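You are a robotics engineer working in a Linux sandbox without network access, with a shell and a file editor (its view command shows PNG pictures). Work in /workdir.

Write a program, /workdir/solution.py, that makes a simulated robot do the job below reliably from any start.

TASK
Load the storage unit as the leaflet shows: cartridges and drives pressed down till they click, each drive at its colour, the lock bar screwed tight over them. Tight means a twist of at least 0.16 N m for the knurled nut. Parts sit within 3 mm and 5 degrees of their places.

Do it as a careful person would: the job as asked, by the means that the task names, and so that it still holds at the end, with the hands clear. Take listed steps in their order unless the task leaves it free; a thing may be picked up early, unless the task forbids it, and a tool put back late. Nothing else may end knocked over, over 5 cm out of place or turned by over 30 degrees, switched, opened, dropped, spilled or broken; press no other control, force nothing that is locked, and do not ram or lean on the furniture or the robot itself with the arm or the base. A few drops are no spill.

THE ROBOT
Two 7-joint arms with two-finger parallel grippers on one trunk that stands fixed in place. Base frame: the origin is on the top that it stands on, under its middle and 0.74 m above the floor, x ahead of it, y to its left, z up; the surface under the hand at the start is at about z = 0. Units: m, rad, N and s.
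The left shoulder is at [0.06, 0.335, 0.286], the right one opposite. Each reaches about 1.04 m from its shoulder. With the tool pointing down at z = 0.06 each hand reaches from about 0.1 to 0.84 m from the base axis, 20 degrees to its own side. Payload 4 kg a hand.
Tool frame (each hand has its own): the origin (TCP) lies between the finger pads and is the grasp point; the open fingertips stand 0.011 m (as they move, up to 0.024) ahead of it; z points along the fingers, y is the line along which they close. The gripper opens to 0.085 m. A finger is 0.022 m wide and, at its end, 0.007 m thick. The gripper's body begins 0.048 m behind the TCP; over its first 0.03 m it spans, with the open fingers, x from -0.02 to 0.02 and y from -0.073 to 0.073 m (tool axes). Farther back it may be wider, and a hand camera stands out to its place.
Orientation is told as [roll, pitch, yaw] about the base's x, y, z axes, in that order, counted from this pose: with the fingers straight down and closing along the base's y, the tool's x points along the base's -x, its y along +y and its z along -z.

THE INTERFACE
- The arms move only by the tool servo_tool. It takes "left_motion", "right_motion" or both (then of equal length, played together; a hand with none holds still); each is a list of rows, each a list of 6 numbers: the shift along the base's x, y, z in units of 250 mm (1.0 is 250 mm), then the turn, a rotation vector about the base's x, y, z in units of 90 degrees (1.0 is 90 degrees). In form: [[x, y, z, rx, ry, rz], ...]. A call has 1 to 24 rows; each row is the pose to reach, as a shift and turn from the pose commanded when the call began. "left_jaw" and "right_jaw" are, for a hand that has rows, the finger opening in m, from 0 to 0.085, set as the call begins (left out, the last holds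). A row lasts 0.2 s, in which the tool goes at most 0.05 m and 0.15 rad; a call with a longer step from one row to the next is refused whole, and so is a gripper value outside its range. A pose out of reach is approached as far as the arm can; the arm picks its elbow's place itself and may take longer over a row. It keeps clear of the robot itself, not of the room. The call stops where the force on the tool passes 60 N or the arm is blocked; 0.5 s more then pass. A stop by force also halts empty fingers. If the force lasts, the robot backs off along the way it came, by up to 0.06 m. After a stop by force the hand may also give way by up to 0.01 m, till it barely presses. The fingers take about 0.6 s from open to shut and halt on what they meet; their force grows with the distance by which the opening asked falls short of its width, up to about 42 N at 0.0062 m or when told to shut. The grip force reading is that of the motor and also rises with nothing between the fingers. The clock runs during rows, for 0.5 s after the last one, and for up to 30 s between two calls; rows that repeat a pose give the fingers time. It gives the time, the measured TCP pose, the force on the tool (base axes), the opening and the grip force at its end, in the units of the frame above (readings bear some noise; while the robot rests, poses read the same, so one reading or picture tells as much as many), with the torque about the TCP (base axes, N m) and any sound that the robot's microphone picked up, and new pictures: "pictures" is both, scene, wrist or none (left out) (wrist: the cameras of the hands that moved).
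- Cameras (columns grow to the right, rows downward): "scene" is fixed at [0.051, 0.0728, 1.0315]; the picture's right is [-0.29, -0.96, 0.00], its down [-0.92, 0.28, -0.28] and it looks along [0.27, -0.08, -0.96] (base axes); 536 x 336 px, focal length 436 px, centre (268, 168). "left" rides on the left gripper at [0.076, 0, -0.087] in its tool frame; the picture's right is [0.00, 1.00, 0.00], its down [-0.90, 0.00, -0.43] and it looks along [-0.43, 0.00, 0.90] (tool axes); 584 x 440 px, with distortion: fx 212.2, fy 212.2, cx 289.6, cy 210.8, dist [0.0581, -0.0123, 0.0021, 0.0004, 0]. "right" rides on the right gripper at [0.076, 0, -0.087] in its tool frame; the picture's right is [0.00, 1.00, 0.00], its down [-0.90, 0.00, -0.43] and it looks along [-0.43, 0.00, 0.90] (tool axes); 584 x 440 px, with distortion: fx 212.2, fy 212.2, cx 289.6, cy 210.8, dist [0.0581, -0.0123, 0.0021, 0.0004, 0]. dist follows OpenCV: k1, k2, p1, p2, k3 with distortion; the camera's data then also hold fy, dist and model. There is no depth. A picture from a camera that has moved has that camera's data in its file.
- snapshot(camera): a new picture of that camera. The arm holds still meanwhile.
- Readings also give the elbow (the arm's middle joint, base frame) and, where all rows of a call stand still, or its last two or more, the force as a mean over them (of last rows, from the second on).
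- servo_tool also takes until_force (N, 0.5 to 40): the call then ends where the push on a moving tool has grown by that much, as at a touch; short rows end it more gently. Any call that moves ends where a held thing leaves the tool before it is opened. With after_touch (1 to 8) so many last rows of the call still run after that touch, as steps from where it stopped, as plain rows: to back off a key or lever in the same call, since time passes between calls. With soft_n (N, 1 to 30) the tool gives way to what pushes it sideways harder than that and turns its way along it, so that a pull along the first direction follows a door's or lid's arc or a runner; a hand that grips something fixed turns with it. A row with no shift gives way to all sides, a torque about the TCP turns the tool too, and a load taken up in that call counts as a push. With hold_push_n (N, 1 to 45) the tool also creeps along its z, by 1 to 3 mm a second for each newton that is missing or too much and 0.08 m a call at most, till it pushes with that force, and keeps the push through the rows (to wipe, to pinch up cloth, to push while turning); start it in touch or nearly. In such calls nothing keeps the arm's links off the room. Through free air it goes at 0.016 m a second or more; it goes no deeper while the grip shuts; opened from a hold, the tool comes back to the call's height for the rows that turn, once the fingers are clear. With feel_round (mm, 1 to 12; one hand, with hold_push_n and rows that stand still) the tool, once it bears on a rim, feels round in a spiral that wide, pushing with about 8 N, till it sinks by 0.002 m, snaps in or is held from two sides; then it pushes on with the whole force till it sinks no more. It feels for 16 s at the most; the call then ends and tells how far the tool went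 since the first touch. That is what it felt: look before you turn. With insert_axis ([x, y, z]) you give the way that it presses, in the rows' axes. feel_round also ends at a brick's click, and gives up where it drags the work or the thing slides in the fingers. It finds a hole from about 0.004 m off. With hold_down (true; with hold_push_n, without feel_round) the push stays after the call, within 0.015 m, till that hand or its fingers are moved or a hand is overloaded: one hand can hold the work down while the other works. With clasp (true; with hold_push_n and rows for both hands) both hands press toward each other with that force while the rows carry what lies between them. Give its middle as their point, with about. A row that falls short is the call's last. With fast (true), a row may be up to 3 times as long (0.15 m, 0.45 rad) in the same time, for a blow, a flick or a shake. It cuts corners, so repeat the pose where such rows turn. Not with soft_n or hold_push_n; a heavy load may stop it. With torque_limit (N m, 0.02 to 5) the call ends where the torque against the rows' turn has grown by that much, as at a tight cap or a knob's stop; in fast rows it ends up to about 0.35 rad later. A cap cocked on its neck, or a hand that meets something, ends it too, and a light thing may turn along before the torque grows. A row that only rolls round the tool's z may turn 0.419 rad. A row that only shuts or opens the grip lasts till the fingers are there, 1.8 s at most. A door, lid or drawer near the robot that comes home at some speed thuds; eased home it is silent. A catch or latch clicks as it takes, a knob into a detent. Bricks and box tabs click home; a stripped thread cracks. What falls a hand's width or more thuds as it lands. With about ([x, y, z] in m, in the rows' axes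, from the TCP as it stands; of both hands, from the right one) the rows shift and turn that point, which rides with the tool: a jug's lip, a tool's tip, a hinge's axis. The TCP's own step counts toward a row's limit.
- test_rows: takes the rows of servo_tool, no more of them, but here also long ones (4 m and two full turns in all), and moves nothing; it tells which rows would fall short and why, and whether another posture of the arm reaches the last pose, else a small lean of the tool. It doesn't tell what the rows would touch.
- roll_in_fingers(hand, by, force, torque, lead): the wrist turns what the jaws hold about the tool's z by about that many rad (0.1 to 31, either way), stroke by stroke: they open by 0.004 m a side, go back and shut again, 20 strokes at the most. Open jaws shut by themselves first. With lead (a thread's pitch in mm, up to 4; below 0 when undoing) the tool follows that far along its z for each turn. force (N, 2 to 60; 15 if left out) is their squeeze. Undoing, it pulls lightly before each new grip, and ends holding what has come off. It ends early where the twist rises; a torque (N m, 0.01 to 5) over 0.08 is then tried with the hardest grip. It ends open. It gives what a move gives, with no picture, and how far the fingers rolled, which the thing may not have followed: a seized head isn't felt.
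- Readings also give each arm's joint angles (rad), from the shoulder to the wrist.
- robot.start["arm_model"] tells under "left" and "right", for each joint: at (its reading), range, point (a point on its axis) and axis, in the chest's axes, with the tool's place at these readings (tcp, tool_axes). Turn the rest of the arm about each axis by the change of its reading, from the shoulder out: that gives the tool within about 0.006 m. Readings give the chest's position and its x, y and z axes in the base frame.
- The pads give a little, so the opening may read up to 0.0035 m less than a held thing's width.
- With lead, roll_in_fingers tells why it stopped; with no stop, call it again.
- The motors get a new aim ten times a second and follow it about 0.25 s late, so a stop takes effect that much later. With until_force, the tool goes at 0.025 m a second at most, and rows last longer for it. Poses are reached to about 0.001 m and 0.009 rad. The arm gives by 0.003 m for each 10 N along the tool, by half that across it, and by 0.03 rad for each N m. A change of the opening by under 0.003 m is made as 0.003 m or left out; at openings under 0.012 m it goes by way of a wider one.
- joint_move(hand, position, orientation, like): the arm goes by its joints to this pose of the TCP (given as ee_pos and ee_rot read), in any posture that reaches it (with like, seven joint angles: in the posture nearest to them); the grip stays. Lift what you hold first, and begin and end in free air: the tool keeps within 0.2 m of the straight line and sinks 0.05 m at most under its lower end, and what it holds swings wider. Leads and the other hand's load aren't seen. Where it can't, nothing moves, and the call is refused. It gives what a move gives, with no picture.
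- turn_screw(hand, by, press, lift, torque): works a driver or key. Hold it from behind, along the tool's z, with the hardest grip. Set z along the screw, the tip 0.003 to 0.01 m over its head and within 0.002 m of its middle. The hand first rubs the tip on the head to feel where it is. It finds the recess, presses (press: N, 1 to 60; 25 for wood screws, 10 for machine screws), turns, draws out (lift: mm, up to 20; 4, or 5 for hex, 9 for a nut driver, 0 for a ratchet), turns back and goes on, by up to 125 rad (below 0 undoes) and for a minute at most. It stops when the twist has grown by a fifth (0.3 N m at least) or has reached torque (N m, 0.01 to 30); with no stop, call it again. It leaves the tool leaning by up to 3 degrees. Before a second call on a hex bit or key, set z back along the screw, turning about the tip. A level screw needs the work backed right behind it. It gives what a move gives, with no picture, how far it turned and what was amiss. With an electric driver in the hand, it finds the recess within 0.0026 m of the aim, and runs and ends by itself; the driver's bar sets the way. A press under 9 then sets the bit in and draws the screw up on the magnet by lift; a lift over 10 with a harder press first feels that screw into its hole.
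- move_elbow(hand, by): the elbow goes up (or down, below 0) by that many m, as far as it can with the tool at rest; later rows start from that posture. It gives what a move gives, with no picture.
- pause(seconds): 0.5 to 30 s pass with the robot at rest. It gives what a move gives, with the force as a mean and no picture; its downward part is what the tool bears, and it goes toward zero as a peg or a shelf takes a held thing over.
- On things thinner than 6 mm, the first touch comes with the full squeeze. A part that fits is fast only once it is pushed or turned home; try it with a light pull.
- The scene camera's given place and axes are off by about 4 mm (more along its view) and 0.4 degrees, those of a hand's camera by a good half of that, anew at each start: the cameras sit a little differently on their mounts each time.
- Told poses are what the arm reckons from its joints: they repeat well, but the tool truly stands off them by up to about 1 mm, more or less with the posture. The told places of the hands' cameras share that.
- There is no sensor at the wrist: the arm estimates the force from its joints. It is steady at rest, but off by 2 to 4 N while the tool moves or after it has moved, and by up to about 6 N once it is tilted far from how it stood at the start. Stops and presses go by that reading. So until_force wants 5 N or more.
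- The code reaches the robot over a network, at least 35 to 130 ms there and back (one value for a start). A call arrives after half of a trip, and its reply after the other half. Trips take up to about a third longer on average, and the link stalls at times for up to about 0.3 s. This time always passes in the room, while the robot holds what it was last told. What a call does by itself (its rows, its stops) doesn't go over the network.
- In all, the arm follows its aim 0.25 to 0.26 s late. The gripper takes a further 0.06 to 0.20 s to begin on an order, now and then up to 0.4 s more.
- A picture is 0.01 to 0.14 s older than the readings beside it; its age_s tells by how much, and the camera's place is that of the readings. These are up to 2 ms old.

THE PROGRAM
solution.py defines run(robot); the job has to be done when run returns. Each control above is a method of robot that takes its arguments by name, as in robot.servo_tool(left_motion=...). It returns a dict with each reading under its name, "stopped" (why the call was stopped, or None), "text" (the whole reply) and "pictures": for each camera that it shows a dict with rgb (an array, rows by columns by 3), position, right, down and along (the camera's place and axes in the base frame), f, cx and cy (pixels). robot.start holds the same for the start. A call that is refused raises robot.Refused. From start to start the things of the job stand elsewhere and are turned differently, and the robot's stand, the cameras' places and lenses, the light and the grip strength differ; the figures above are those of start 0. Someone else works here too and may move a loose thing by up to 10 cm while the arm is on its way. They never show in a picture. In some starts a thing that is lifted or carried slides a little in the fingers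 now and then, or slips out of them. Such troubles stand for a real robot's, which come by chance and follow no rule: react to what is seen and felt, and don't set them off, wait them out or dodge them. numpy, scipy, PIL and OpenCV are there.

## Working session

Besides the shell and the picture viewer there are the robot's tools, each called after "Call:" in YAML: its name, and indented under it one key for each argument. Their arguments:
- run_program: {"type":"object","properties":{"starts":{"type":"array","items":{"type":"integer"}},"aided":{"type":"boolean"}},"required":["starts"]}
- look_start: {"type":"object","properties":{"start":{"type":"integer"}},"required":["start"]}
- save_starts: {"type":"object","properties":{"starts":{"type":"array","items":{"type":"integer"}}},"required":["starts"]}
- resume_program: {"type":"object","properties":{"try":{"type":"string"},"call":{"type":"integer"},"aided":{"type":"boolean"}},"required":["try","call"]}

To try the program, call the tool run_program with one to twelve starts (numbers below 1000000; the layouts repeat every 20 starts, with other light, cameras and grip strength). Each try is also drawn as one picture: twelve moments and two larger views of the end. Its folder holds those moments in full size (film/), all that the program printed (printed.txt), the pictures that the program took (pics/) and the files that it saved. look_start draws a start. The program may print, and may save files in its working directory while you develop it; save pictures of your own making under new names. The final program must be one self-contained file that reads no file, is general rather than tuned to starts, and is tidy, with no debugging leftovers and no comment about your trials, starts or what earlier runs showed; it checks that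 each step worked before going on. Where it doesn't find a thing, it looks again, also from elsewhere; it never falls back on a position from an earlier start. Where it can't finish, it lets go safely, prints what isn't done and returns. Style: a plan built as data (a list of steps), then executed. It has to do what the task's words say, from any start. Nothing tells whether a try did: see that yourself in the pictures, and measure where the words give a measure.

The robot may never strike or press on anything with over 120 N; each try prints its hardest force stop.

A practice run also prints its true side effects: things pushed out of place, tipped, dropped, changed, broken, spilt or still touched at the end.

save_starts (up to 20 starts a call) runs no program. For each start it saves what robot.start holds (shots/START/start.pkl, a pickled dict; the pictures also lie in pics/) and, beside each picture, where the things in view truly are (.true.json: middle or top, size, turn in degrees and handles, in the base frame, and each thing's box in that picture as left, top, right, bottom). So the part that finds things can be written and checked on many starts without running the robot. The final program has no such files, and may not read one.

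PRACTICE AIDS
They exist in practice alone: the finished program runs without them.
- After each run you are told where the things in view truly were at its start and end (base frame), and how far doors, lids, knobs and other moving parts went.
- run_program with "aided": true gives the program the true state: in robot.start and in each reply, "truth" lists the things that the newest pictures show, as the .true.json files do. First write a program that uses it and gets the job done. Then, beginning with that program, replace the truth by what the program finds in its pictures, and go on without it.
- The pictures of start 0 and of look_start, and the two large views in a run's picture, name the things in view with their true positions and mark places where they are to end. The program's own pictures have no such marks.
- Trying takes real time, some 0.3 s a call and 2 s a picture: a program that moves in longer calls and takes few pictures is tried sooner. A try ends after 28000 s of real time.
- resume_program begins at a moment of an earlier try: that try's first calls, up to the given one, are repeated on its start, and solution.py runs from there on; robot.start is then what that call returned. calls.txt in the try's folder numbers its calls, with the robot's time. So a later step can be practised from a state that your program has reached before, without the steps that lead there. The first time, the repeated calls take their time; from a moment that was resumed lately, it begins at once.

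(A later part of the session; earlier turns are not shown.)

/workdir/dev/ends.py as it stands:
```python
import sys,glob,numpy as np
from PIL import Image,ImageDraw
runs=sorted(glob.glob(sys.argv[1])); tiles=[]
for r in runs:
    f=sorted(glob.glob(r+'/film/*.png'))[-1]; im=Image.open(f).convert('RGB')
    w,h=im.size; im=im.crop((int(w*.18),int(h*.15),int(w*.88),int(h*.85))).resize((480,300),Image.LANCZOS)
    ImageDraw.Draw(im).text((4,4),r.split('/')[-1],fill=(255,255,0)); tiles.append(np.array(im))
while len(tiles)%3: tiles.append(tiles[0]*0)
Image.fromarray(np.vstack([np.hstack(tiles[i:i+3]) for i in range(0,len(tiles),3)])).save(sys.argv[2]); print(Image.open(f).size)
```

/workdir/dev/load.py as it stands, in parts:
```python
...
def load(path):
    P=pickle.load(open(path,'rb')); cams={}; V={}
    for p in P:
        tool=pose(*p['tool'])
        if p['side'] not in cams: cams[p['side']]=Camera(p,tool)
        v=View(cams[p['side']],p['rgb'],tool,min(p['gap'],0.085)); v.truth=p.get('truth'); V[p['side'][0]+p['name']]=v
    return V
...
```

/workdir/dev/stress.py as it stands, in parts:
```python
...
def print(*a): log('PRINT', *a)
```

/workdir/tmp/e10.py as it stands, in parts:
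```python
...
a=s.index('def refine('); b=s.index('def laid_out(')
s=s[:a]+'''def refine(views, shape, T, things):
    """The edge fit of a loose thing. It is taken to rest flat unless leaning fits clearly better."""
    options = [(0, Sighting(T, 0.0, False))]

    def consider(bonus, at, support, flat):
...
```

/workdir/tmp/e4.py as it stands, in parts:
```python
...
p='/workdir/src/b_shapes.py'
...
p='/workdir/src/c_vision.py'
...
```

Call:
run_program:
  starts: [324,325,326,327,328,329,330,331,332,333,334,335]

```text
start 324: the program ran to its end; ended at 1446 s after 630 calls; force stops 0; side effects: none; picture: runs/042_start324/film.png
truly, at the start (base frame, m): lock bar middle [0.28, -0.25, 0.02], turned -90.0 degrees; green drive caddy middle [0.355, 0.186, 0.064], turned -90.0 degrees; red drive caddy middle [0.355, 0.29, 0.064], turned -90.0 degrees; blue drive caddy middle [0.355, 0.134, 0.064], turned -90.0 degrees; yellow drive caddy middle [0.355, 0.238, 0.064], turned -90.0 degrees; fan cartridge middle [0.452, -0.133, 0.019], turned 70.0 degrees; power cartridge middle [0.39, -0.3, 0.058], turned -90.0 degrees; knurled nut middle [0.115, -0.023, 0.007], turned -165.0 degrees; knurled nut middle [0.23, 0.242, 0.013], turned -23.0 degrees; storage case middle [0.355, -0.03, 0.078], turned -90.0 degrees; storage unit leaflet middle [0.631, -0.008, 0.133], turned -90.0 degrees; beige job board middle [0.355, -0.03, 0.008], turned -90.0 degrees
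truly, at the end (base frame, m): lock bar middle [0.356, -0.03, 0.138], turned -90.0 degrees; green drive caddy middle [0.355, 0.006, 0.074], turned -90.0 degrees; red drive caddy middle [0.355, -0.018, 0.074], turned -90.0 degrees; blue drive caddy middle [0.355, -0.042, 0.074], turned -90.0 degrees; yellow drive caddy middle [0.355, -0.066, 0.074], turned -90.0 degrees; fan cartridge middle [0.355, 0.062, 0.068], turned -90.0 degrees; power cartridge middle [0.355, -0.122, 0.068], turned -90.0 degrees; knurled nut middle [0.355, 0.03, 0.15], turned 171.0 degrees; knurled nut middle [0.355, -0.09, 0.15], turned 38.0 degrees
blue: it slipped out of the fingers
nut 1: the fingers didn't close on it
Done: every part is in its place and the nuts are tight.

start 325: the program ran to its end; ended at 1242 s after 518 calls; force stops 0; side effects: none; picture: runs/042_start325/film.png
truly, at the start (base frame, m): lock bar middle [0.23, -0.3, 0.02], turned -90.0 degrees; green drive caddy middle [0.305, 0.136, 0.064], turned -90.0 degrees; red drive caddy middle [0.305, 0.24, 0.064], turned -90.0 degrees; blue drive caddy middle [0.305, 0.084, 0.064], turned -90.0 degrees; yellow drive caddy middle [0.305, 0.188, 0.064], turned -90.0 degrees; fan cartridge middle [0.398, -0.183, 0.019], turned -78.0 degrees; power cartridge middle [0.411, -0.326, 0.022], turned 78.0 degrees; knurled nut middle [0.135, 0.093, 0.009], turned 116.0 degrees; storage unit leaflet middle [0.58, -0.08, 0.133], turned -90.0 degrees; storage case middle [0.305, -0.08, 0.078], turned -90.0 degrees; beige job board middle [0.305, -0.08, 0.008], turned -90.0 degrees
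truly, at the end (base frame, m): lock bar middle [0.305, -0.08, 0.138], turned -90.0 degrees; green drive caddy middle [0.305, -0.044, 0.074], turned -90.0 degrees; red drive caddy middle [0.305, -0.068, 0.074], turned -90.0 degrees; blue drive caddy middle [0.305, -0.092, 0.074], turned -90.0 degrees; yellow drive caddy middle [0.305, -0.116, 0.074], turned -90.0 degrees; fan cartridge middle [0.305, 0.012, 0.068], turned 90.0 degrees; power cartridge middle [0.305, -0.172, 0.068], turned -90.0 degrees; knurled nut middle [0.305, -0.14, 0.15], turned 80.0 degrees; knurled nut middle [0.305, -0.02, 0.15], turned 139.0 degrees
Done: every part is in its place and the nuts are tight.

start 326: the program ran to its end; ended at 1340 s after 578 calls; force stops 0; side effects: none; picture: runs/042_start326/film.png
truly, at the start (base frame, m): lock bar middle [0.23, -0.35, 0.02], turned -90.0 degrees; green drive caddy middle [0.305, 0.086, 0.064], turned -90.0 degrees; red drive caddy middle [0.305, 0.19, 0.064], turned -90.0 degrees; blue drive caddy middle [0.305, 0.034, 0.064], turned -90.0 degrees; yellow drive caddy middle [0.305, 0.138, 0.064], turned -90.0 degrees; fan cartridge middle [0.407, -0.254, 0.019], turned 113.0 degrees; power cartridge middle [0.373, -0.456, 0.022], turned 13.0 degrees; knurled nut middle [0.233, 0.083, 0.013], turned -130.0 degrees; knurled nut middle [0.137, 0.078, 0.01], turned 125.0 degrees; storage case middle [0.305, -0.13, 0.078], turned -90.0 degrees; storage unit leaflet middle [0.58, -0.13, 0.133], turned -90.0 degrees; beige job board middle [0.305, -0.13, 0.008], turned -90.0 degrees
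truly, at the end (base frame, m): lock bar middle [0.306, -0.129, 0.138], turned -90.0 degrees; green drive caddy middle [0.305, -0.094, 0.074], turned -90.0 degrees; red drive caddy middle [0.305, -0.118, 0.074], turned -90.0 degrees; blue drive caddy middle [0.305, -0.142, 0.074], turned -90.0 degrees; yellow drive caddy middle [0.305, -0.166, 0.074], turned -90.0 degrees; fan cartridge middle [0.305, -0.038, 0.068], turned 90.0 degrees; power cartridge middle [0.305, -0.222, 0.068], turned -90.0 degrees; knurled nut middle [0.305, -0.07, 0.15], turned -100.0 degrees; knurled nut middle [0.305, -0.19, 0.15], turned 1.0 degrees; storage case middle [0.305, -0.13, 0.078], turned -90.0 degrees; storage unit leaflet middle [0.58, -0.13, 0.133], turned -90.0 degrees
power: it slipped out of the fingers
Done: every part is in its place and the nuts are tight.

start 327: the program ran to its end; ended at 1181 s after 511 calls; force stops 0; side effects: none; picture: runs/042_start327/film.png
truly, at the start (base frame, m): lock bar middle [0.28, -0.25, 0.02], turned -90.0 degrees; green drive caddy middle [0.355, 0.186, 0.064], turned -90.0 degrees; red drive caddy middle [0.355, 0.29, 0.064], turned -90.0 degrees; blue drive caddy middle [0.355, 0.134, 0.064], turned -90.0 degrees; yellow drive caddy middle [0.355, 0.238, 0.064], turned -90.0 degrees; fan cartridge middle [0.453, -0.14, 0.019], turned 71.0 degrees; power cartridge middle [0.39, -0.3, 0.058], turned -90.0 degrees; knurled nut middle [0.226, 0.013, 0.013], turned -54.0 degrees; knurled nut middle [0.15, -0.055, 0.007], turned 36.0 degrees; storage unit leaflet middle [0.63, -0.03, 0.133], turned -90.0 degrees; storage case middle [0.355, -0.03, 0.078], turned -90.0 degrees; beige job board middle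 [0.355, -0.03, 0.008], turned -90.0 degrees
truly, at the end (base frame, m): lock bar middle [0.356, -0.029, 0.138], turned -90.0 degrees; green drive caddy middle [0.355, 0.006, 0.074], turned -90.0 degrees; red drive caddy middle [0.355, -0.018, 0.074], turned -90.0 degrees; blue drive caddy middle [0.355, -0.042, 0.074], turned -90.0 degrees; yellow drive caddy middle [0.355, -0.066, 0.074], turned -90.0 degrees; fan cartridge middle [0.355, 0.062, 0.068], turned -90.0 degrees; power cartridge middle [0.355, -0.122, 0.068], turned -90.0 degrees; knurled nut middle [0.355, 0.03, 0.15], turned -80.0 degrees; knurled nut middle [0.355, -0.09, 0.15], turned 1.0 degrees
Done: every part is in its place and the nuts are tight.

start 328: the program ran to its end; ended at 1276 s after 573 calls; force stops 0; side effects: none; picture: runs/042_start328/film.png
truly, at the start (base frame, m): lock bar middle [0.23, -0.35, 0.02], turned -90.0 degrees; green drive caddy middle [0.305, 0.086, 0.064], turned -90.0 degrees; red drive caddy middle [0.305, 0.19, 0.064], turned -90.0 degrees; blue drive caddy middle [0.305, 0.034, 0.064], turned -90.0 degrees; yellow drive caddy middle [0.305, 0.138, 0.064], turned -90.0 degrees; fan cartridge middle [0.399, -0.245, 0.02], turned 49.0 degrees; power cartridge middle [0.394, -0.451, 0.022], turned -141.0 degrees; knurled nut middle [0.189, 0.203, 0.013], turned -95.0 degrees; knurled nut middle [0.172, -0.047, 0.013], turned 106.0 degrees; storage case middle [0.305, -0.13, 0.078], turned -90.0 degrees; storage unit leaflet middle [0.58, -0.13, 0.133], turned -90.0 degrees; beige job board middle [0.305, -0.13, 0.008], turned -90.0 degrees
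truly, at the end (base frame, m): lock bar middle [0.305, -0.13, 0.138], turned -90.0 degrees; green drive caddy middle [0.305, -0.094, 0.074], turned -90.0 degrees; red drive caddy middle [0.305, -0.118, 0.074], turned -90.0 degrees; blue drive caddy middle [0.305, -0.142, 0.074], turned -90.0 degrees; yellow drive caddy middle [0.305, -0.166, 0.074], turned -90.0 degrees; fan cartridge middle [0.305, -0.038, 0.068], turned 90.0 degrees; power cartridge middle [0.305, -0.222, 0.068], turned 90.0 degrees; knurled nut middle [0.305, -0.19, 0.15], turned -128.0 degrees; knurled nut middle [0.305, -0.07, 0.15], turned 67.0 degrees; storage case middle [0.305, -0.13, 0.078], turned -90.0 degrees; storage unit leaflet middle [0.58, -0.13, 0.133], turned -90.0 degrees
fan: it slipped out of the fingers
Done: every part is in its place and the nuts are tight.

start 329: the program ran to its end; ended at 1124 s after 476 calls; force stops 0; side effects: none; picture: runs/042_start329/film.png
truly, at the start (base frame, m): lock bar middle [0.28, -0.25, 0.02], turned -90.0 degrees; green drive caddy middle [0.355, 0.186, 0.064], turned -90.0 degrees; red drive caddy middle [0.355, 0.29, 0.064], turned -90.0 degrees; blue drive caddy middle [0.355, 0.134, 0.064], turned -90.0 degrees; yellow drive caddy middle [0.355, 0.238, 0.064], turned -90.0 degrees; fan cartridge middle [0.39, -0.21, 0.058], turned -90.0 degrees; power cartridge middle [0.39, -0.3, 0.058], turned -90.0 degrees; knurled nut middle [0.212, 0.207, 0.013], turned -174.0 degrees; knurled nut middle [0.244, -0.074, 0.013], turned 36.0 degrees; storage case middle [0.355, -0.03, 0.078], turned -90.0 degrees; storage unit leaflet middle [0.63, -0.03, 0.133], turned -90.0 degrees; beige job board middle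 [0.355, -0.03, 0.008], turned -90.0 degrees
truly, at the end (base frame, m): lock bar middle [0.355, -0.029, 0.138], turned -90.0 degrees; green drive caddy middle [0.355, 0.006, 0.074], turned -90.0 degrees; red drive caddy middle [0.355, -0.018, 0.074], turned -90.0 degrees; blue drive caddy middle [0.355, -0.042, 0.074], turned -90.0 degrees; yellow drive caddy middle [0.355, -0.066, 0.074], turned -90.0 degrees; fan cartridge middle [0.355, 0.062, 0.068], turned -90.0 degrees; power cartridge middle [0.355, -0.122, 0.068], turned -90.0 degrees; knurled nut middle [0.355, -0.09, 0.15], turned 143.0 degrees; knurled nut middle [0.355, 0.03, 0.15], turned -80.0 degrees
Done: every part is in its place and the nuts are tight.

start 330: the program ran to its end; ended at 1239 s after 526 calls; force stops 0; side effects: none; picture: runs/042_start330/film.png
truly, at the start (base frame, m): lock bar middle [0.28, -0.25, 0.02], turned -90.0 degrees; green drive caddy middle [0.355, 0.186, 0.064], turned -90.0 degrees; red drive caddy middle [0.355, 0.29, 0.064], turned -90.0 degrees; blue drive caddy middle [0.355, 0.134, 0.064], turned -90.0 degrees; yellow drive caddy middle [0.355, 0.238, 0.064], turned -90.0 degrees; fan cartridge middle [0.461, -0.177, 0.019], turned 94.0 degrees; power cartridge middle [0.39, -0.3, 0.058], turned -90.0 degrees; knurled nut middle [0.231, 0.0, 0.013], turned 133.0 degrees; knurled nut middle [0.212, -0.062, 0.013], turned 63.0 degrees; storage case middle [0.355, -0.03, 0.078], turned -90.0 degrees; storage unit leaflet middle [0.631, -0.058, 0.133], turned -90.0 degrees; beige job board middle [0.355, -0.03, 0.008], turned -90.0 degrees
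truly, at the end (base frame, m): lock bar middle [0.356, -0.029, 0.138], turned -90.0 degrees; green drive caddy middle [0.355, 0.006, 0.074], turned -90.0 degrees; red drive caddy middle [0.355, -0.018, 0.074], turned -90.0 degrees; blue drive caddy middle [0.355, -0.042, 0.074], turned -90.0 degrees; yellow drive caddy middle [0.355, -0.066, 0.074], turned -90.0 degrees; fan cartridge middle [0.355, 0.062, 0.068], turned 90.0 degrees; power cartridge middle [0.355, -0.122, 0.068], turned -90.0 degrees; knurled nut middle [0.355, 0.03, 0.15], turned 93.0 degrees; knurled nut middle [0.355, -0.09, 0.15], turned 21.0 degrees
Done: every part is in its place and the nuts are tight.

start 331: the program ran to its end; ended at 1242 s after 526 calls; force stops 0; side effects: none; picture: runs/042_start331/film.png
truly, at the start (base frame, m): lock bar middle [0.23, -0.3, 0.02], turned -90.0 degrees; green drive caddy middle [0.305, 0.136, 0.064], turned -90.0 degrees; red drive caddy middle [0.305, 0.24, 0.064], turned -90.0 degrees; blue drive caddy middle [0.305, 0.084, 0.064], turned -90.0 degrees; yellow drive caddy middle [0.305, 0.188, 0.064], turned -90.0 degrees; fan cartridge middle [0.414, -0.164, 0.019], turned 12.0 degrees; power cartridge middle [0.34, -0.35, 0.058], turned -90.0 degrees; knurled nut middle [0.133, -0.089, 0.007], turned -177.0 degrees; knurled nut middle [0.2, -0.001, 0.013], turned -38.0 degrees; storage unit leaflet middle [0.58, -0.08, 0.133], turned -90.0 degrees; storage case middle [0.305, -0.08, 0.078], turned -90.0 degrees; beige job board middle [0.305, -0.08, 0.008], turned -90.0 degrees
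truly, at the end (base frame, m): lock bar middle [0.305, -0.079, 0.138], turned -90.0 degrees; green drive caddy middle [0.305, -0.044, 0.074], turned -90.0 degrees; red drive caddy middle [0.305, -0.068, 0.074], turned -90.0 degrees; blue drive caddy middle [0.305, -0.092, 0.074], turned -90.0 degrees; yellow drive caddy middle [0.305, -0.116, 0.074], turned -90.0 degrees; fan cartridge middle [0.305, 0.012, 0.068], turned 90.0 degrees; power cartridge middle [0.305, -0.172, 0.068], turned -90.0 degrees; knurled nut middle [0.305, -0.02, 0.15], turned 145.0 degrees; knurled nut middle [0.305, -0.14, 0.15], turned -160.0 degrees
Done: every part is in its place and the nuts are tight.

start 332: the program ran to its end; ended at 1419 s after 599 calls; force stops 0; side effects: none; picture: runs/042_start332/film.png
truly, at the start (base frame, m): lock bar middle [0.23, -0.2, 0.02], turned -90.0 degrees; green drive caddy middle [0.305, 0.236, 0.064], turned -90.0 degrees; red drive caddy middle [0.305, 0.34, 0.064], turned -90.0 degrees; blue drive caddy middle [0.305, 0.184, 0.064], turned -90.0 degrees; yellow drive caddy middle [0.305, 0.288, 0.064], turned -90.0 degrees; fan cartridge middle [0.418, -0.15, 0.019], turned 92.0 degrees; power cartridge middle [0.331, -0.309, 0.022], turned 15.0 degrees; knurled nut middle [0.151, 0.096, 0.013], turned 138.0 degrees; knurled nut middle [0.14, 0.272, 0.011], turned -123.0 degrees; storage case middle [0.305, 0.02, 0.078], turned -90.0 degrees; storage unit leaflet middle [0.58, 0.02, 0.133], turned -90.0 degrees; beige job board middle [0.305, 0.02, 0.008], turned -90.0 degrees
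truly, at the end (base frame, m): lock bar middle [0.305, 0.021, 0.138], turned -90.0 degrees; green drive caddy middle [0.305, 0.056, 0.074], turned -90.0 degrees; red drive caddy middle [0.305, 0.032, 0.074], turned -90.0 degrees; blue drive caddy middle [0.305, 0.008, 0.074], turned -90.0 degrees; yellow drive caddy middle [0.305, -0.016, 0.074], turned -90.0 degrees; fan cartridge middle [0.305, 0.112, 0.068], turned -90.0 degrees; power cartridge middle [0.305, -0.072, 0.068], turned -90.0 degrees; knurled nut middle [0.305, 0.08, 0.15], turned 95.0 degrees; knurled nut middle [0.305, -0.04, 0.15], turned -142.0 degrees
power: it slipped out of the fingers
Done: every part is in its place and the nuts are tight.

start 333: the program ran to its end; ended at 1260 s after 529 calls; force stops 0; side effects: none; picture: runs/042_start333/film.png
truly, at the start (base frame, m): lock bar middle [0.28, -0.25, 0.02], turned -90.0 degrees; green drive caddy middle [0.355, 0.186, 0.064], turned -90.0 degrees; red drive caddy middle [0.355, 0.29, 0.064], turned -90.0 degrees; blue drive caddy middle [0.355, 0.134, 0.064], turned -90.0 degrees; yellow drive caddy middle [0.355, 0.238, 0.064], turned -90.0 degrees; fan cartridge middle [0.455, -0.1, 0.019], turned 69.0 degrees; power cartridge middle [0.39, -0.3, 0.058], turned -90.0 degrees; knurled nut middle [0.261, 0.133, 0.013], turned -142.0 degrees; knurled nut middle [0.121, 0.111, 0.007], turned -14.0 degrees; storage case middle [0.355, -0.03, 0.078], turned -90.0 degrees; storage unit leaflet middle [0.63, -0.03, 0.133], turned -90.0 degrees; beige job board middle [0.355, -0.03, 0.008], turned -90.0 degrees
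truly, at the end (base frame, m): lock bar middle [0.355, -0.03, 0.138], turned -90.0 degrees; green drive caddy middle [0.355, 0.006, 0.074], turned -90.0 degrees; red drive caddy middle [0.355, -0.018, 0.074], turned -90.0 degrees; blue drive caddy middle [0.355, -0.042, 0.074], turned -90.0 degrees; yellow drive caddy middle [0.355, -0.066, 0.074], turned -90.0 degrees; fan cartridge middle [0.355, 0.062, 0.068], turned -90.0 degrees; power cartridge middle [0.355, -0.122, 0.068], turned -90.0 degrees; knurled nut middle [0.355, 0.03, 0.15], turned 171.0 degrees; knurled nut middle [0.355, -0.09, 0.15], turned -55.0 degrees
Done: every part is in its place and the nuts are tight.

start 334: the program ran to its end; ended at 1219 s after 533 calls; force stops 0; side effects: none; picture: runs/042_start334/film.png
truly, at the start (base frame, m): lock bar middle [0.28, -0.3, 0.02], turned -90.0 degrees; green drive caddy middle [0.355, 0.136, 0.064], turned -90.0 degrees; red drive caddy middle [0.355, 0.24, 0.064], turned -90.0 degrees; blue drive caddy middle [0.355, 0.084, 0.064], turned -90.0 degrees; yellow drive caddy middle [0.355, 0.188, 0.064], turned -90.0 degrees; fan cartridge middle [0.357, -0.225, 0.058], turned 88.0 degrees; power cartridge middle [0.455, -0.328, 0.022], turned -134.0 degrees; knurled nut middle [0.122, -0.089, 0.007], turned 110.0 degrees; knurled nut middle [0.18, 0.055, 0.007], turned -45.0 degrees; storage case middle [0.355, -0.08, 0.078], turned -90.0 degrees; storage unit leaflet middle [0.63, -0.08, 0.133], turned -90.0 degrees; beige job board middle [0.355, -0.08, 0.008], turned -90.0 degrees
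truly, at the end (base frame, m): lock bar middle [0.355, -0.079, 0.138], turned -90.0 degrees; green drive caddy middle [0.355, -0.044, 0.074], turned -90.0 degrees; red drive caddy middle [0.355, -0.068, 0.074], turned -90.0 degrees; blue drive caddy middle [0.355, -0.092, 0.074], turned -90.0 degrees; yellow drive caddy middle [0.355, -0.116, 0.074], turned -90.0 degrees; fan cartridge middle [0.355, 0.012, 0.068], turned 90.0 degrees; power cartridge middle [0.355, -0.172, 0.068], turned 90.0 degrees; knurled nut middle [0.355, -0.02, 0.15], turned 85.0 degrees; knurled nut middle [0.355, -0.14, 0.15], turned -57.0 degrees; storage case middle [0.355, -0.08, 0.078], turned -90.0 degrees
power: it slipped out of the fingers
Done: every part is in its place and the nuts are tight.

start 335: the program ran to its end; ended at 1202 s after 499 calls; force stops 0; side effects: none; picture: runs/042_start335/film.png
truly, at the start (base frame, m): lock bar middle [0.28, -0.35, 0.02], turned -90.0 degrees; green drive caddy middle [0.355, 0.086, 0.064], turned -90.0 degrees; red drive caddy middle [0.355, 0.19, 0.064], turned -90.0 degrees; blue drive caddy middle [0.355, 0.034, 0.064], turned -90.0 degrees; yellow drive caddy middle [0.355, 0.138, 0.064], turned -90.0 degrees; fan cartridge middle [0.446, -0.334, 0.058], turned 142.0 degrees; power cartridge middle [0.399, -0.458, 0.022], turned 6.0 degrees; knurled nut middle [0.19, -0.048, 0.011], turned 91.0 degrees; knurled nut middle [0.238, -0.273, 0.013], turned 163.0 degrees; storage unit leaflet middle [0.63, -0.13, 0.133], turned -90.0 degrees; storage case middle [0.355, -0.13, 0.078], turned -90.0 degrees; beige job board middle [0.355, -0.13, 0.008], turned -90.0 degrees
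truly, at the end (base frame, m): lock bar middle [0.356, -0.129, 0.138], turned -90.0 degrees; green drive caddy middle [0.355, -0.094, 0.074], turned -90.0 degrees; red drive caddy middle [0.355, -0.118, 0.074], turned -90.0 degrees; blue drive caddy middle [0.355, -0.142, 0.074], turned -90.0 degrees; yellow drive caddy middle [0.355, -0.166, 0.074], turned -90.0 degrees; fan cartridge middle [0.355, -0.038, 0.068], turned 90.0 degrees; power cartridge middle [0.355, -0.222, 0.068], turned -90.0 degrees; knurled nut middle [0.355, -0.19, 0.15], turned -26.0 degrees; knurled nut middle [0.355, -0.07, 0.15], turned 43.0 degrees; storage case middle [0.355, -0.13, 0.078], turned -90.0 degrees
Done: every part is in its place and the nuts are tight.
```

```bash
cd /workdir; python3 dev/ends.py 'runs/042_*' tmp/x.png; python3 - <<'E'
import json,glob,numpy as np,cv2
d='runs/042_start324'
fs=sorted(glob.glob(d+'/pics/*.json'),key=lambda f:int(f.split('/')[-1].split('_')[0]))
low=[]
for f in fs:
    j=json.load(open(f))
    if j['position'][2]<0.2 and j['position'][0]<0.33: print(f.split('/')[-1][:-5],np.round(j['position'],3)); low.append(f[:-5]+'.png')
print([f.split('/')[-1][:-5] for f in fs[-32:]])
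E
tail -2 runs/042_start329/calls.txt; cat dev/base.py | head -40; head -c 600 runs/025_*/solution.py
```

```text
(640, 400)
451_right [ 0.281 -0.268  0.184]
499_left [ 0.164 -0.08   0.161]
546_left [ 0.103 -0.015  0.183]
613_left [0.182 0.239 0.171]
['423_left', '438_right', '449_right', '451_right', '460_right', '465_right', '469_right', '484_right', '496_left', '499_left', '514_right', '519_right', '525_right', '532_right', '537_right', '544_left', '546_left', '556_left', '561_left', '566_left', '571_left', '588_right', '611_left', '613_left', '624_left', '628_left', '632_left', '637_left', '653_right', '675_right', '680_right', '685_right']
475 1123.6 s joint_move
476 1123.6 s test_rows
import numpy as np, cv2, pickle
from scipy.spatial.transform import Rotation as Rot
DOWN = np.diag([-1.0, 1.0, -1.0])
def rpy(r=0, p=0, y=0):
    return Rot.from_euler('xyz', [r, p, y], degrees=True).as_matrix() @ DOWN
class Arm:
    def __init__(s, robot, side):
        s.robot, s.side = robot, side
        s.last = robot.start
        s.sync()
    def sync(s):
        s.p, s.R = s.pose()
    def pose(s):
        r = s.last
        return np.array(r[s.side+'_ee_pos']), Rot.from_euler('xyz', r[s.side+'_ee_rot']).as_matrix() @ DOWN
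    def go(s, p=None, R=None, jaw=None, step=0.04, hold=0, **kw):
        p = s.p if p is None else np.array(p, float); R = s.R if R is None else R
        while True:
            d = p - s.p; w = Rot.from_matrix(R @ s.R.T).as_rotvec()
            n = max(1, int(np.ceil(max(np.linalg.norm(d)/step, np.linalg.norm(w)/0.13))))
            m = min(n, 24-hold)
            rows = [list(d*(i+1)/n/0.25) + list(w*(i+1)/n/(np.pi/2)) for i in range(m)]
            rows += [rows[-1]]*hold
            a = {s.side+'_motion': [[float(v) for v in r] for r in rows]}
            if jaw is not None: a[s.side+'_jaw'] = jaw
            s.last = s.robot.servo_tool(**a, **kw)
            if s.last['stopped']:
                s.sync(); return s.last
            s.p = s.p + d*m/n; s.R = Rot.from_rotvec(w*m/n).as_matrix() @ s.R
            if m == n: return s.last
    def snap(s):
        return s.robot.snapshot(camera=s.side)['pictures'][s.side]
P=[]
SKIP=('elbow','joint angles','chest','joints allow')
def say(tag,a,r=None):
    r=r or a.last; o='left' if a.side=='right' else 'right'
    print('##',tag,' | '.join(l.replace(a.side+'_','') for l in r['text'].split('\n') if not l.startswith(o) and not any(k in l for k in SKIP)))
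def shot(a,tag=''):
    pic=a.snap(); pic.update(side=a.side,gap=a.last[a.side+'_finger_gap'],tool=a.pose(),name=tag); P.append(pic)
    pickle.dump(P,open('P.pkl','wb'))
import numpy as np, cv2, pickle
from scipy.spatial.transform import Rotation as Rot
DOWN = np.diag([-1.0, 1.0, -1.0])
def rpy(r=0, p=0, y=0):
    return Rot.from_euler('xyz', [r, p, y], degrees=True).as_matrix() @ DOWN
class Arm:
    def __init__(s, robot, side):
        s.robot, s.side = robot, side
        s.last = robot.start
        s.sync()
    def sync(s):
        s.p, s.R = s.pose()
    def pose(s):
        r = s.last
        return np.array(r[s.side+'_ee_pos']), Rot.from_euler('xyz', r[s.side+'_ee_rot']).as_matrix() @ DOWN
    def go(s, p=None, R=None, jaw=None, step=0.04, hold=0, **kw
```

View /workdir/tmp/x.png

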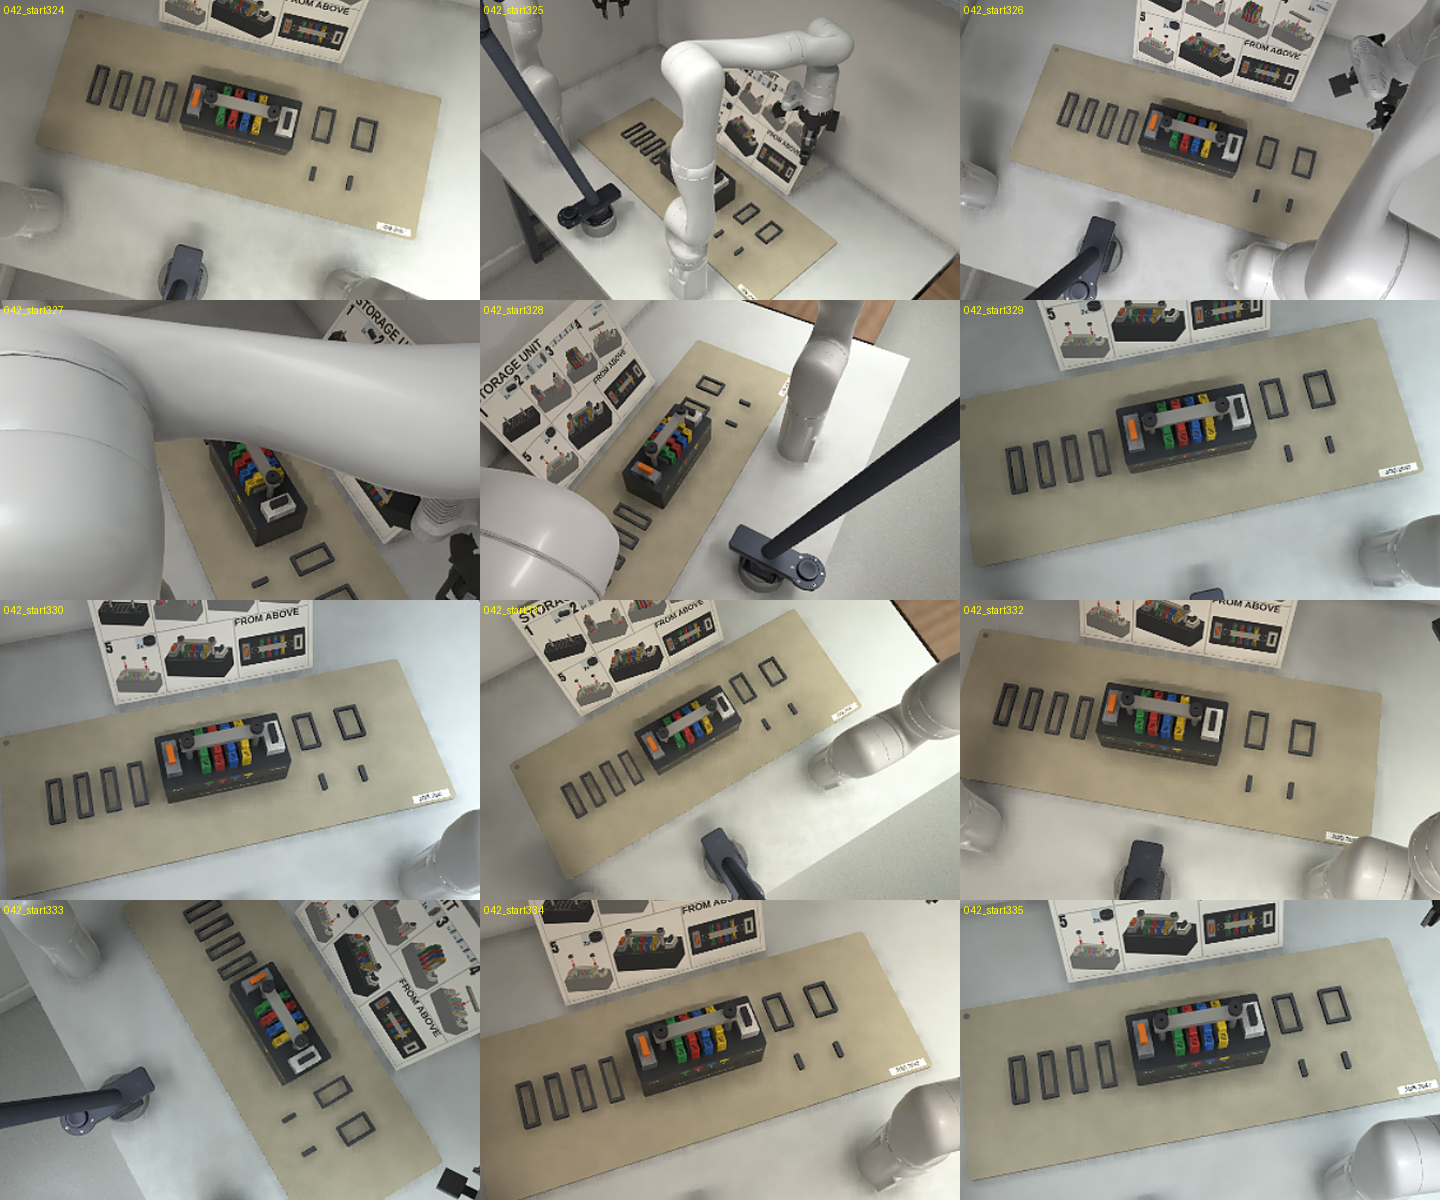

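```bash
cd /workdir && python3 - <<'E'
import cv2,numpy as np,glob
last=lambda d:sorted(glob.glob(f'runs/{d}/pics/*.png'),key=lambda f:int(f.split('/')[-1].split('_')[0]))[-3]
ims=[]
for f in ('runs/042_start324/pics/499_left.png','runs/042_start324/pics/537_right.png','runs/042_start324/pics/546_left.png',last('042_start325'),last('042_start327')):
    im=cv2.imread(f); im=(255*(im/255.)**0.75).astype(np.uint8); cv2.putText(im,f[9:].replace('/pics',''),(5,20),0,0.6,(0,0,255),2); ims.append(im)
ims.append(ims[0]*0)
cv2.imwrite('tmp/a.png',np.vstack([np.hstack(ims[:3]),np.hstack(ims[3:])]))
E
cp runs/025_*/solution.py solution.py; grep -n "def jm" -A5 solution.py
```

```text
41:def jm(a,p,R,like=None):
42-    kw={} if like is None else {'like':like}
43-    a.last=a.robot.joint_move(hand=a.side,position=[float(v) for v in p],orientation=[float(v) for v in Rot.from_matrix(R@DOWN).as_euler('xyz')],**kw); a.sync()
44-def nut_yaw(r, y):
45-    t = r.get('truth') or []
46-    t = t['things'] if isinstance(t, dict) else t
```

View /workdir/tmp/a.png

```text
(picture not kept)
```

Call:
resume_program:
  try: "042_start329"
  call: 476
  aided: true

```text
start 329: the program ran to its end; ended at 1291 s after 186 calls; force stops 0; side effects: none; picture: runs/043_start329/film.png
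truly, at the start (base frame, m): lock bar middle [0.28, -0.25, 0.02], turned -90.0 degrees; green drive caddy middle [0.355, 0.186, 0.064], turned -90.0 degrees; red drive caddy middle [0.355, 0.29, 0.064], turned -90.0 degrees; blue drive caddy middle [0.355, 0.134, 0.064], turned -90.0 degrees; yellow drive caddy middle [0.355, 0.238, 0.064], turned -90.0 degrees; fan cartridge middle [0.39, -0.21, 0.058], turned -90.0 degrees; power cartridge middle [0.39, -0.3, 0.058], turned -90.0 degrees; knurled nut middle [0.212, 0.207, 0.013], turned -174.0 degrees; knurled nut middle [0.244, -0.074, 0.013], turned 36.0 degrees; storage case middle [0.355, -0.03, 0.078], turned -90.0 degrees; storage unit leaflet middle [0.63, -0.03, 0.133], turned -90.0 degrees; beige job board middle [0.355, -0.03, 0.008], turned -90.0 degrees
truly, at the end (base frame, m): lock bar middle [0.355, -0.029, 0.138], turned -90.0 degrees; green drive caddy middle [0.355, 0.006, 0.074], turned -90.0 degrees; red drive caddy middle [0.355, -0.018, 0.074], turned -90.0 degrees; blue drive caddy middle [0.355, -0.042, 0.074], turned -90.0 degrees; yellow drive caddy middle [0.355, -0.066, 0.074], turned -90.0 degrees; fan cartridge middle [0.355, 0.062, 0.068], turned -90.0 degrees; power cartridge middle [0.355, -0.122, 0.068], turned -90.0 degrees; knurled nut middle [0.355, -0.09, 0.15], turned 130.0 degrees; knurled nut middle [0.355, 0.03, 0.15], turned -92.0 degrees; storage case middle [0.355, -0.03, 0.078], turned -90.0 degrees; beige job board middle [0.355, -0.03, 0.008], turned -90.0 degrees; storage unit leaflet middle [0.63, -0.03, 0.133], turned -90.0 degrees
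nut 0.03 open
0:-0.08 4:-0.01 8:+0.01 12:+0.12 16:-0.07 20:-0.02 24:+0.15 28:+0.11 32:+0.21 36:+0.16 40:+0.08
36:+0.13 32:-0.15 28:+0.07 24:+0.05 20:+0.00 16:-0.02 12:+0.05 8:+0.06 4:+0.13 0:+0.04
gap 0.0236 31.9
0:-0.07(-80) 4:-0.32(-77) 8:-0.13(-73) 12:+0.03(-69) 16:-0.10(-65) 20:-0.16(-61) 24:-0.04(-57) 28:+0.02(-53) 32:-0.15(-49) 36:-0.14(-45) 40:+0.12(-41) 44:+0.06(-37) 48:-0.01(-33) 52:+0.02(-29) 56:-0.12(-25) 60:+0.07(-21) 64:-0.15(-16) 68:+0.06(-12) 72:+0.00(-8) 76:-0.04(-4) 80:-0.15(0) 84:+0.23(4) 88:-0.03(7) 92:+0.20(12) 96:+0.19(16) 100:+0.24(20)
96:+0.23(16) 92:+0.11(12) 88:+0.03(8) 84:+0.09(4) 80:+0.13(0) 76:+0.23(-4) 72:+0.10(-8) 68:+0.05(-11) 64:+0.08(-15) 60:+0.17(-19) 56:+0.04(-23) 52:+0.11(-27) 48:+0.17(-31) 44:+0.15(-35) 40:+0.19(-38) 36:+0.41(-42) 32:+0.14(-46) 28:+0.04(-47) 24:+0.07(-47) 20:+0.27(-49) 16:+0.30(-53) 12:+0.35(-56) 8:+0.20(-60) 4:+0.31(-64) 0:+0.29(-67) -4:+0.30(-71) -8:+0.40(-74) -12:+0.43(-78) -16:+0.64(-81) -20:+0.68(-85) -24:+0.56(-88) -28:+0.57(-91) -32:+0.74(-91) -36:+0.37(-91) -40:+0.37(-92) -44:+0.46(-92) -48:+0.37(-92) -52:+0.39(-92) -56:+0.11(-92) -60:+0.31(-92)
nut -0.09 open
0:+0.17 4:+0.10 8:+0.05 12:+0.16 16:+0.14 20:+0.01 24:+0.06 28:-0.16 32:-0.03 36:+0.08 40:-0.09
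36:+0.07 32:+0.02 28:-0.06 24:+0.05 20:+0.06 16:-0.16 12:+0.14 8:+0.03 4:+0.04 0:-0.01
gap 0.0236 31.9
0:+0.05(143) -4:+0.19(143) -8:-0.03(143) -12:+0.22(143) -16:+0.49(143) -20:+0.42(140) -24:+0.47(136) -28:+0.27(133) -32:+0.62(130) -36:+0.54(130) -40:+0.63(130)
-36:+0.22(130) -32:+0.13(130) -28:-0.10(130) -24:-0.25(130) -20:-0.35(134) -16:-0.27(138) -12:-0.17(142) -8:-0.16(146) -4:-0.08(150) 0:-0.21(154) 4:-0.06(158) 8:-0.06(162) 12:-0.16(167) 16:-0.06(171) 20:+0.02(175) 24:+0.03(179) 28:-0.02(-177) 32:+0.21(-173) 36:+0.00(-169) 40:+0.21(-165) 44:+0.15(-161) 48:+0.45(-156) 52:+0.30(-153) 56:-0.11(-148) 60:-0.06(-145)
56:+0.04(-149) 52:-0.03(-152) 48:-0.06(-156) 44:-0.03(-160) 40:+0.07(-164) 36:+0.14(-168) 32:+0.21(-172) 28:+0.02(-176) 24:+0.15(-180) 20:+0.19(176) 16:+0.07(173) 12:+0.17(169) 8:+0.35(165) 4:+0.12(161) 0:+0.17(157) -4:+0.40(154) -8:+0.64(150) -12:+0.45(147) -16:+0.08(143) -20:+0.16(140) -24:+0.53(136) -28:+0.50(133) -32:+0.43(131) -36:+0.60(131) -40:+0.41(130) -44:+0.04(130) -48:+0.12(130) -52:+0.36(130) -56:+0.19(130) -60:+0.07(130)
```

```bash
cd /workdir && cp tmp/sol_v10_final.py solution.py && md5sum solution.py runs/042_start324/solution.py
```

```text
2d70ccfbc012f923065cd5df68f9e022  solution.py
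2d70ccfbc012f923065cd5df68f9e022  runs/042_start324/solution.py
```

```bash
cd /workdir && python3 - <<'E'
import re,numpy as np,json,cv2
L=open('runs/043_start329/printed.txt').read().split('\n')
def parse(l): return [(float(t),float(y) if y else None) for t,y in re.findall(r':([+-][\d.]+)(?:\((-?\d+)\))?',l)]
i1,i2=[i for i,l in enumerate(L) if l.startswith('nut')]
for name,line,left,stop in (('nut +y',L[i1+5],-80,-90),('nut -y',L[i2+6],143,131.5)):
    d=np.array(parse(line)); y=(d[:,1]-left+180)%360-180; t=d[:,0]
    loose=t[y>45].mean(); m=(y<40)&(y>stop-left); p,c=np.polyfit(y[m],t[m],1,cov=True)
    print(name,'twist at the angle the program left, over the loose-running level: %.2f +- %.2f'%(p[1]-loose,np.sqrt(c[1,1]+t[y>45].var()/(y>45).sum())))
for n,px in (('499_left',(290,213)),('546_left',(290,203))):
    j=json.load(open(f'runs/042_start324/pics/{n}.json'))
    r=np.array(j['right'])*(px[0]-j['cx'])/j['f']+np.array(j['down'])*(px[1]-j['cy'])/j['f']+j['along']; p=np.array(j['position'])
    print(n,(p+r*(0.01-p[2])/r[2]).round(3))
E
md5sum solution.py; python3 -m py_compile solution.py && echo compiles; grep -n -i -E "truth|open\(|pickle|\blog\(|trial|start ?[0-9]" solution.py | grep -v "np.log"; head -20 solution.py
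```

```text
nut +y twist at the angle the program left, over the loose-running level: 0.38 +- 0.05
nut -y twist at the angle the program left, over the loose-running level: 0.35 +- 0.07
499_left [ 0.116 -0.026  0.01 ]
546_left [0.113 0.057 0.01 ]
2d70ccfbc012f923065cd5df68f9e022  solution.py
compiles
"""Loads the storage unit: two cartridges, four drives, the lock bar and its two nuts.

Every thing is a small model made of boxes and cylinders. The hand cameras find a thing
by its colours and then fit its edges to the picture; grips and set-down places are
chosen by their clearance in that model and by the arm's reach.
Units are metres and radians, except where a name or a comment says mm or degrees.
"""
import contextlib
import copy
import functools
import itertools
import warnings
from collections import Counter, namedtuple

import cv2
import numpy as np
from scipy.spatial.transform import Rotation

MM = 1e-3
EX, EY, EZ = np.eye(3)
```

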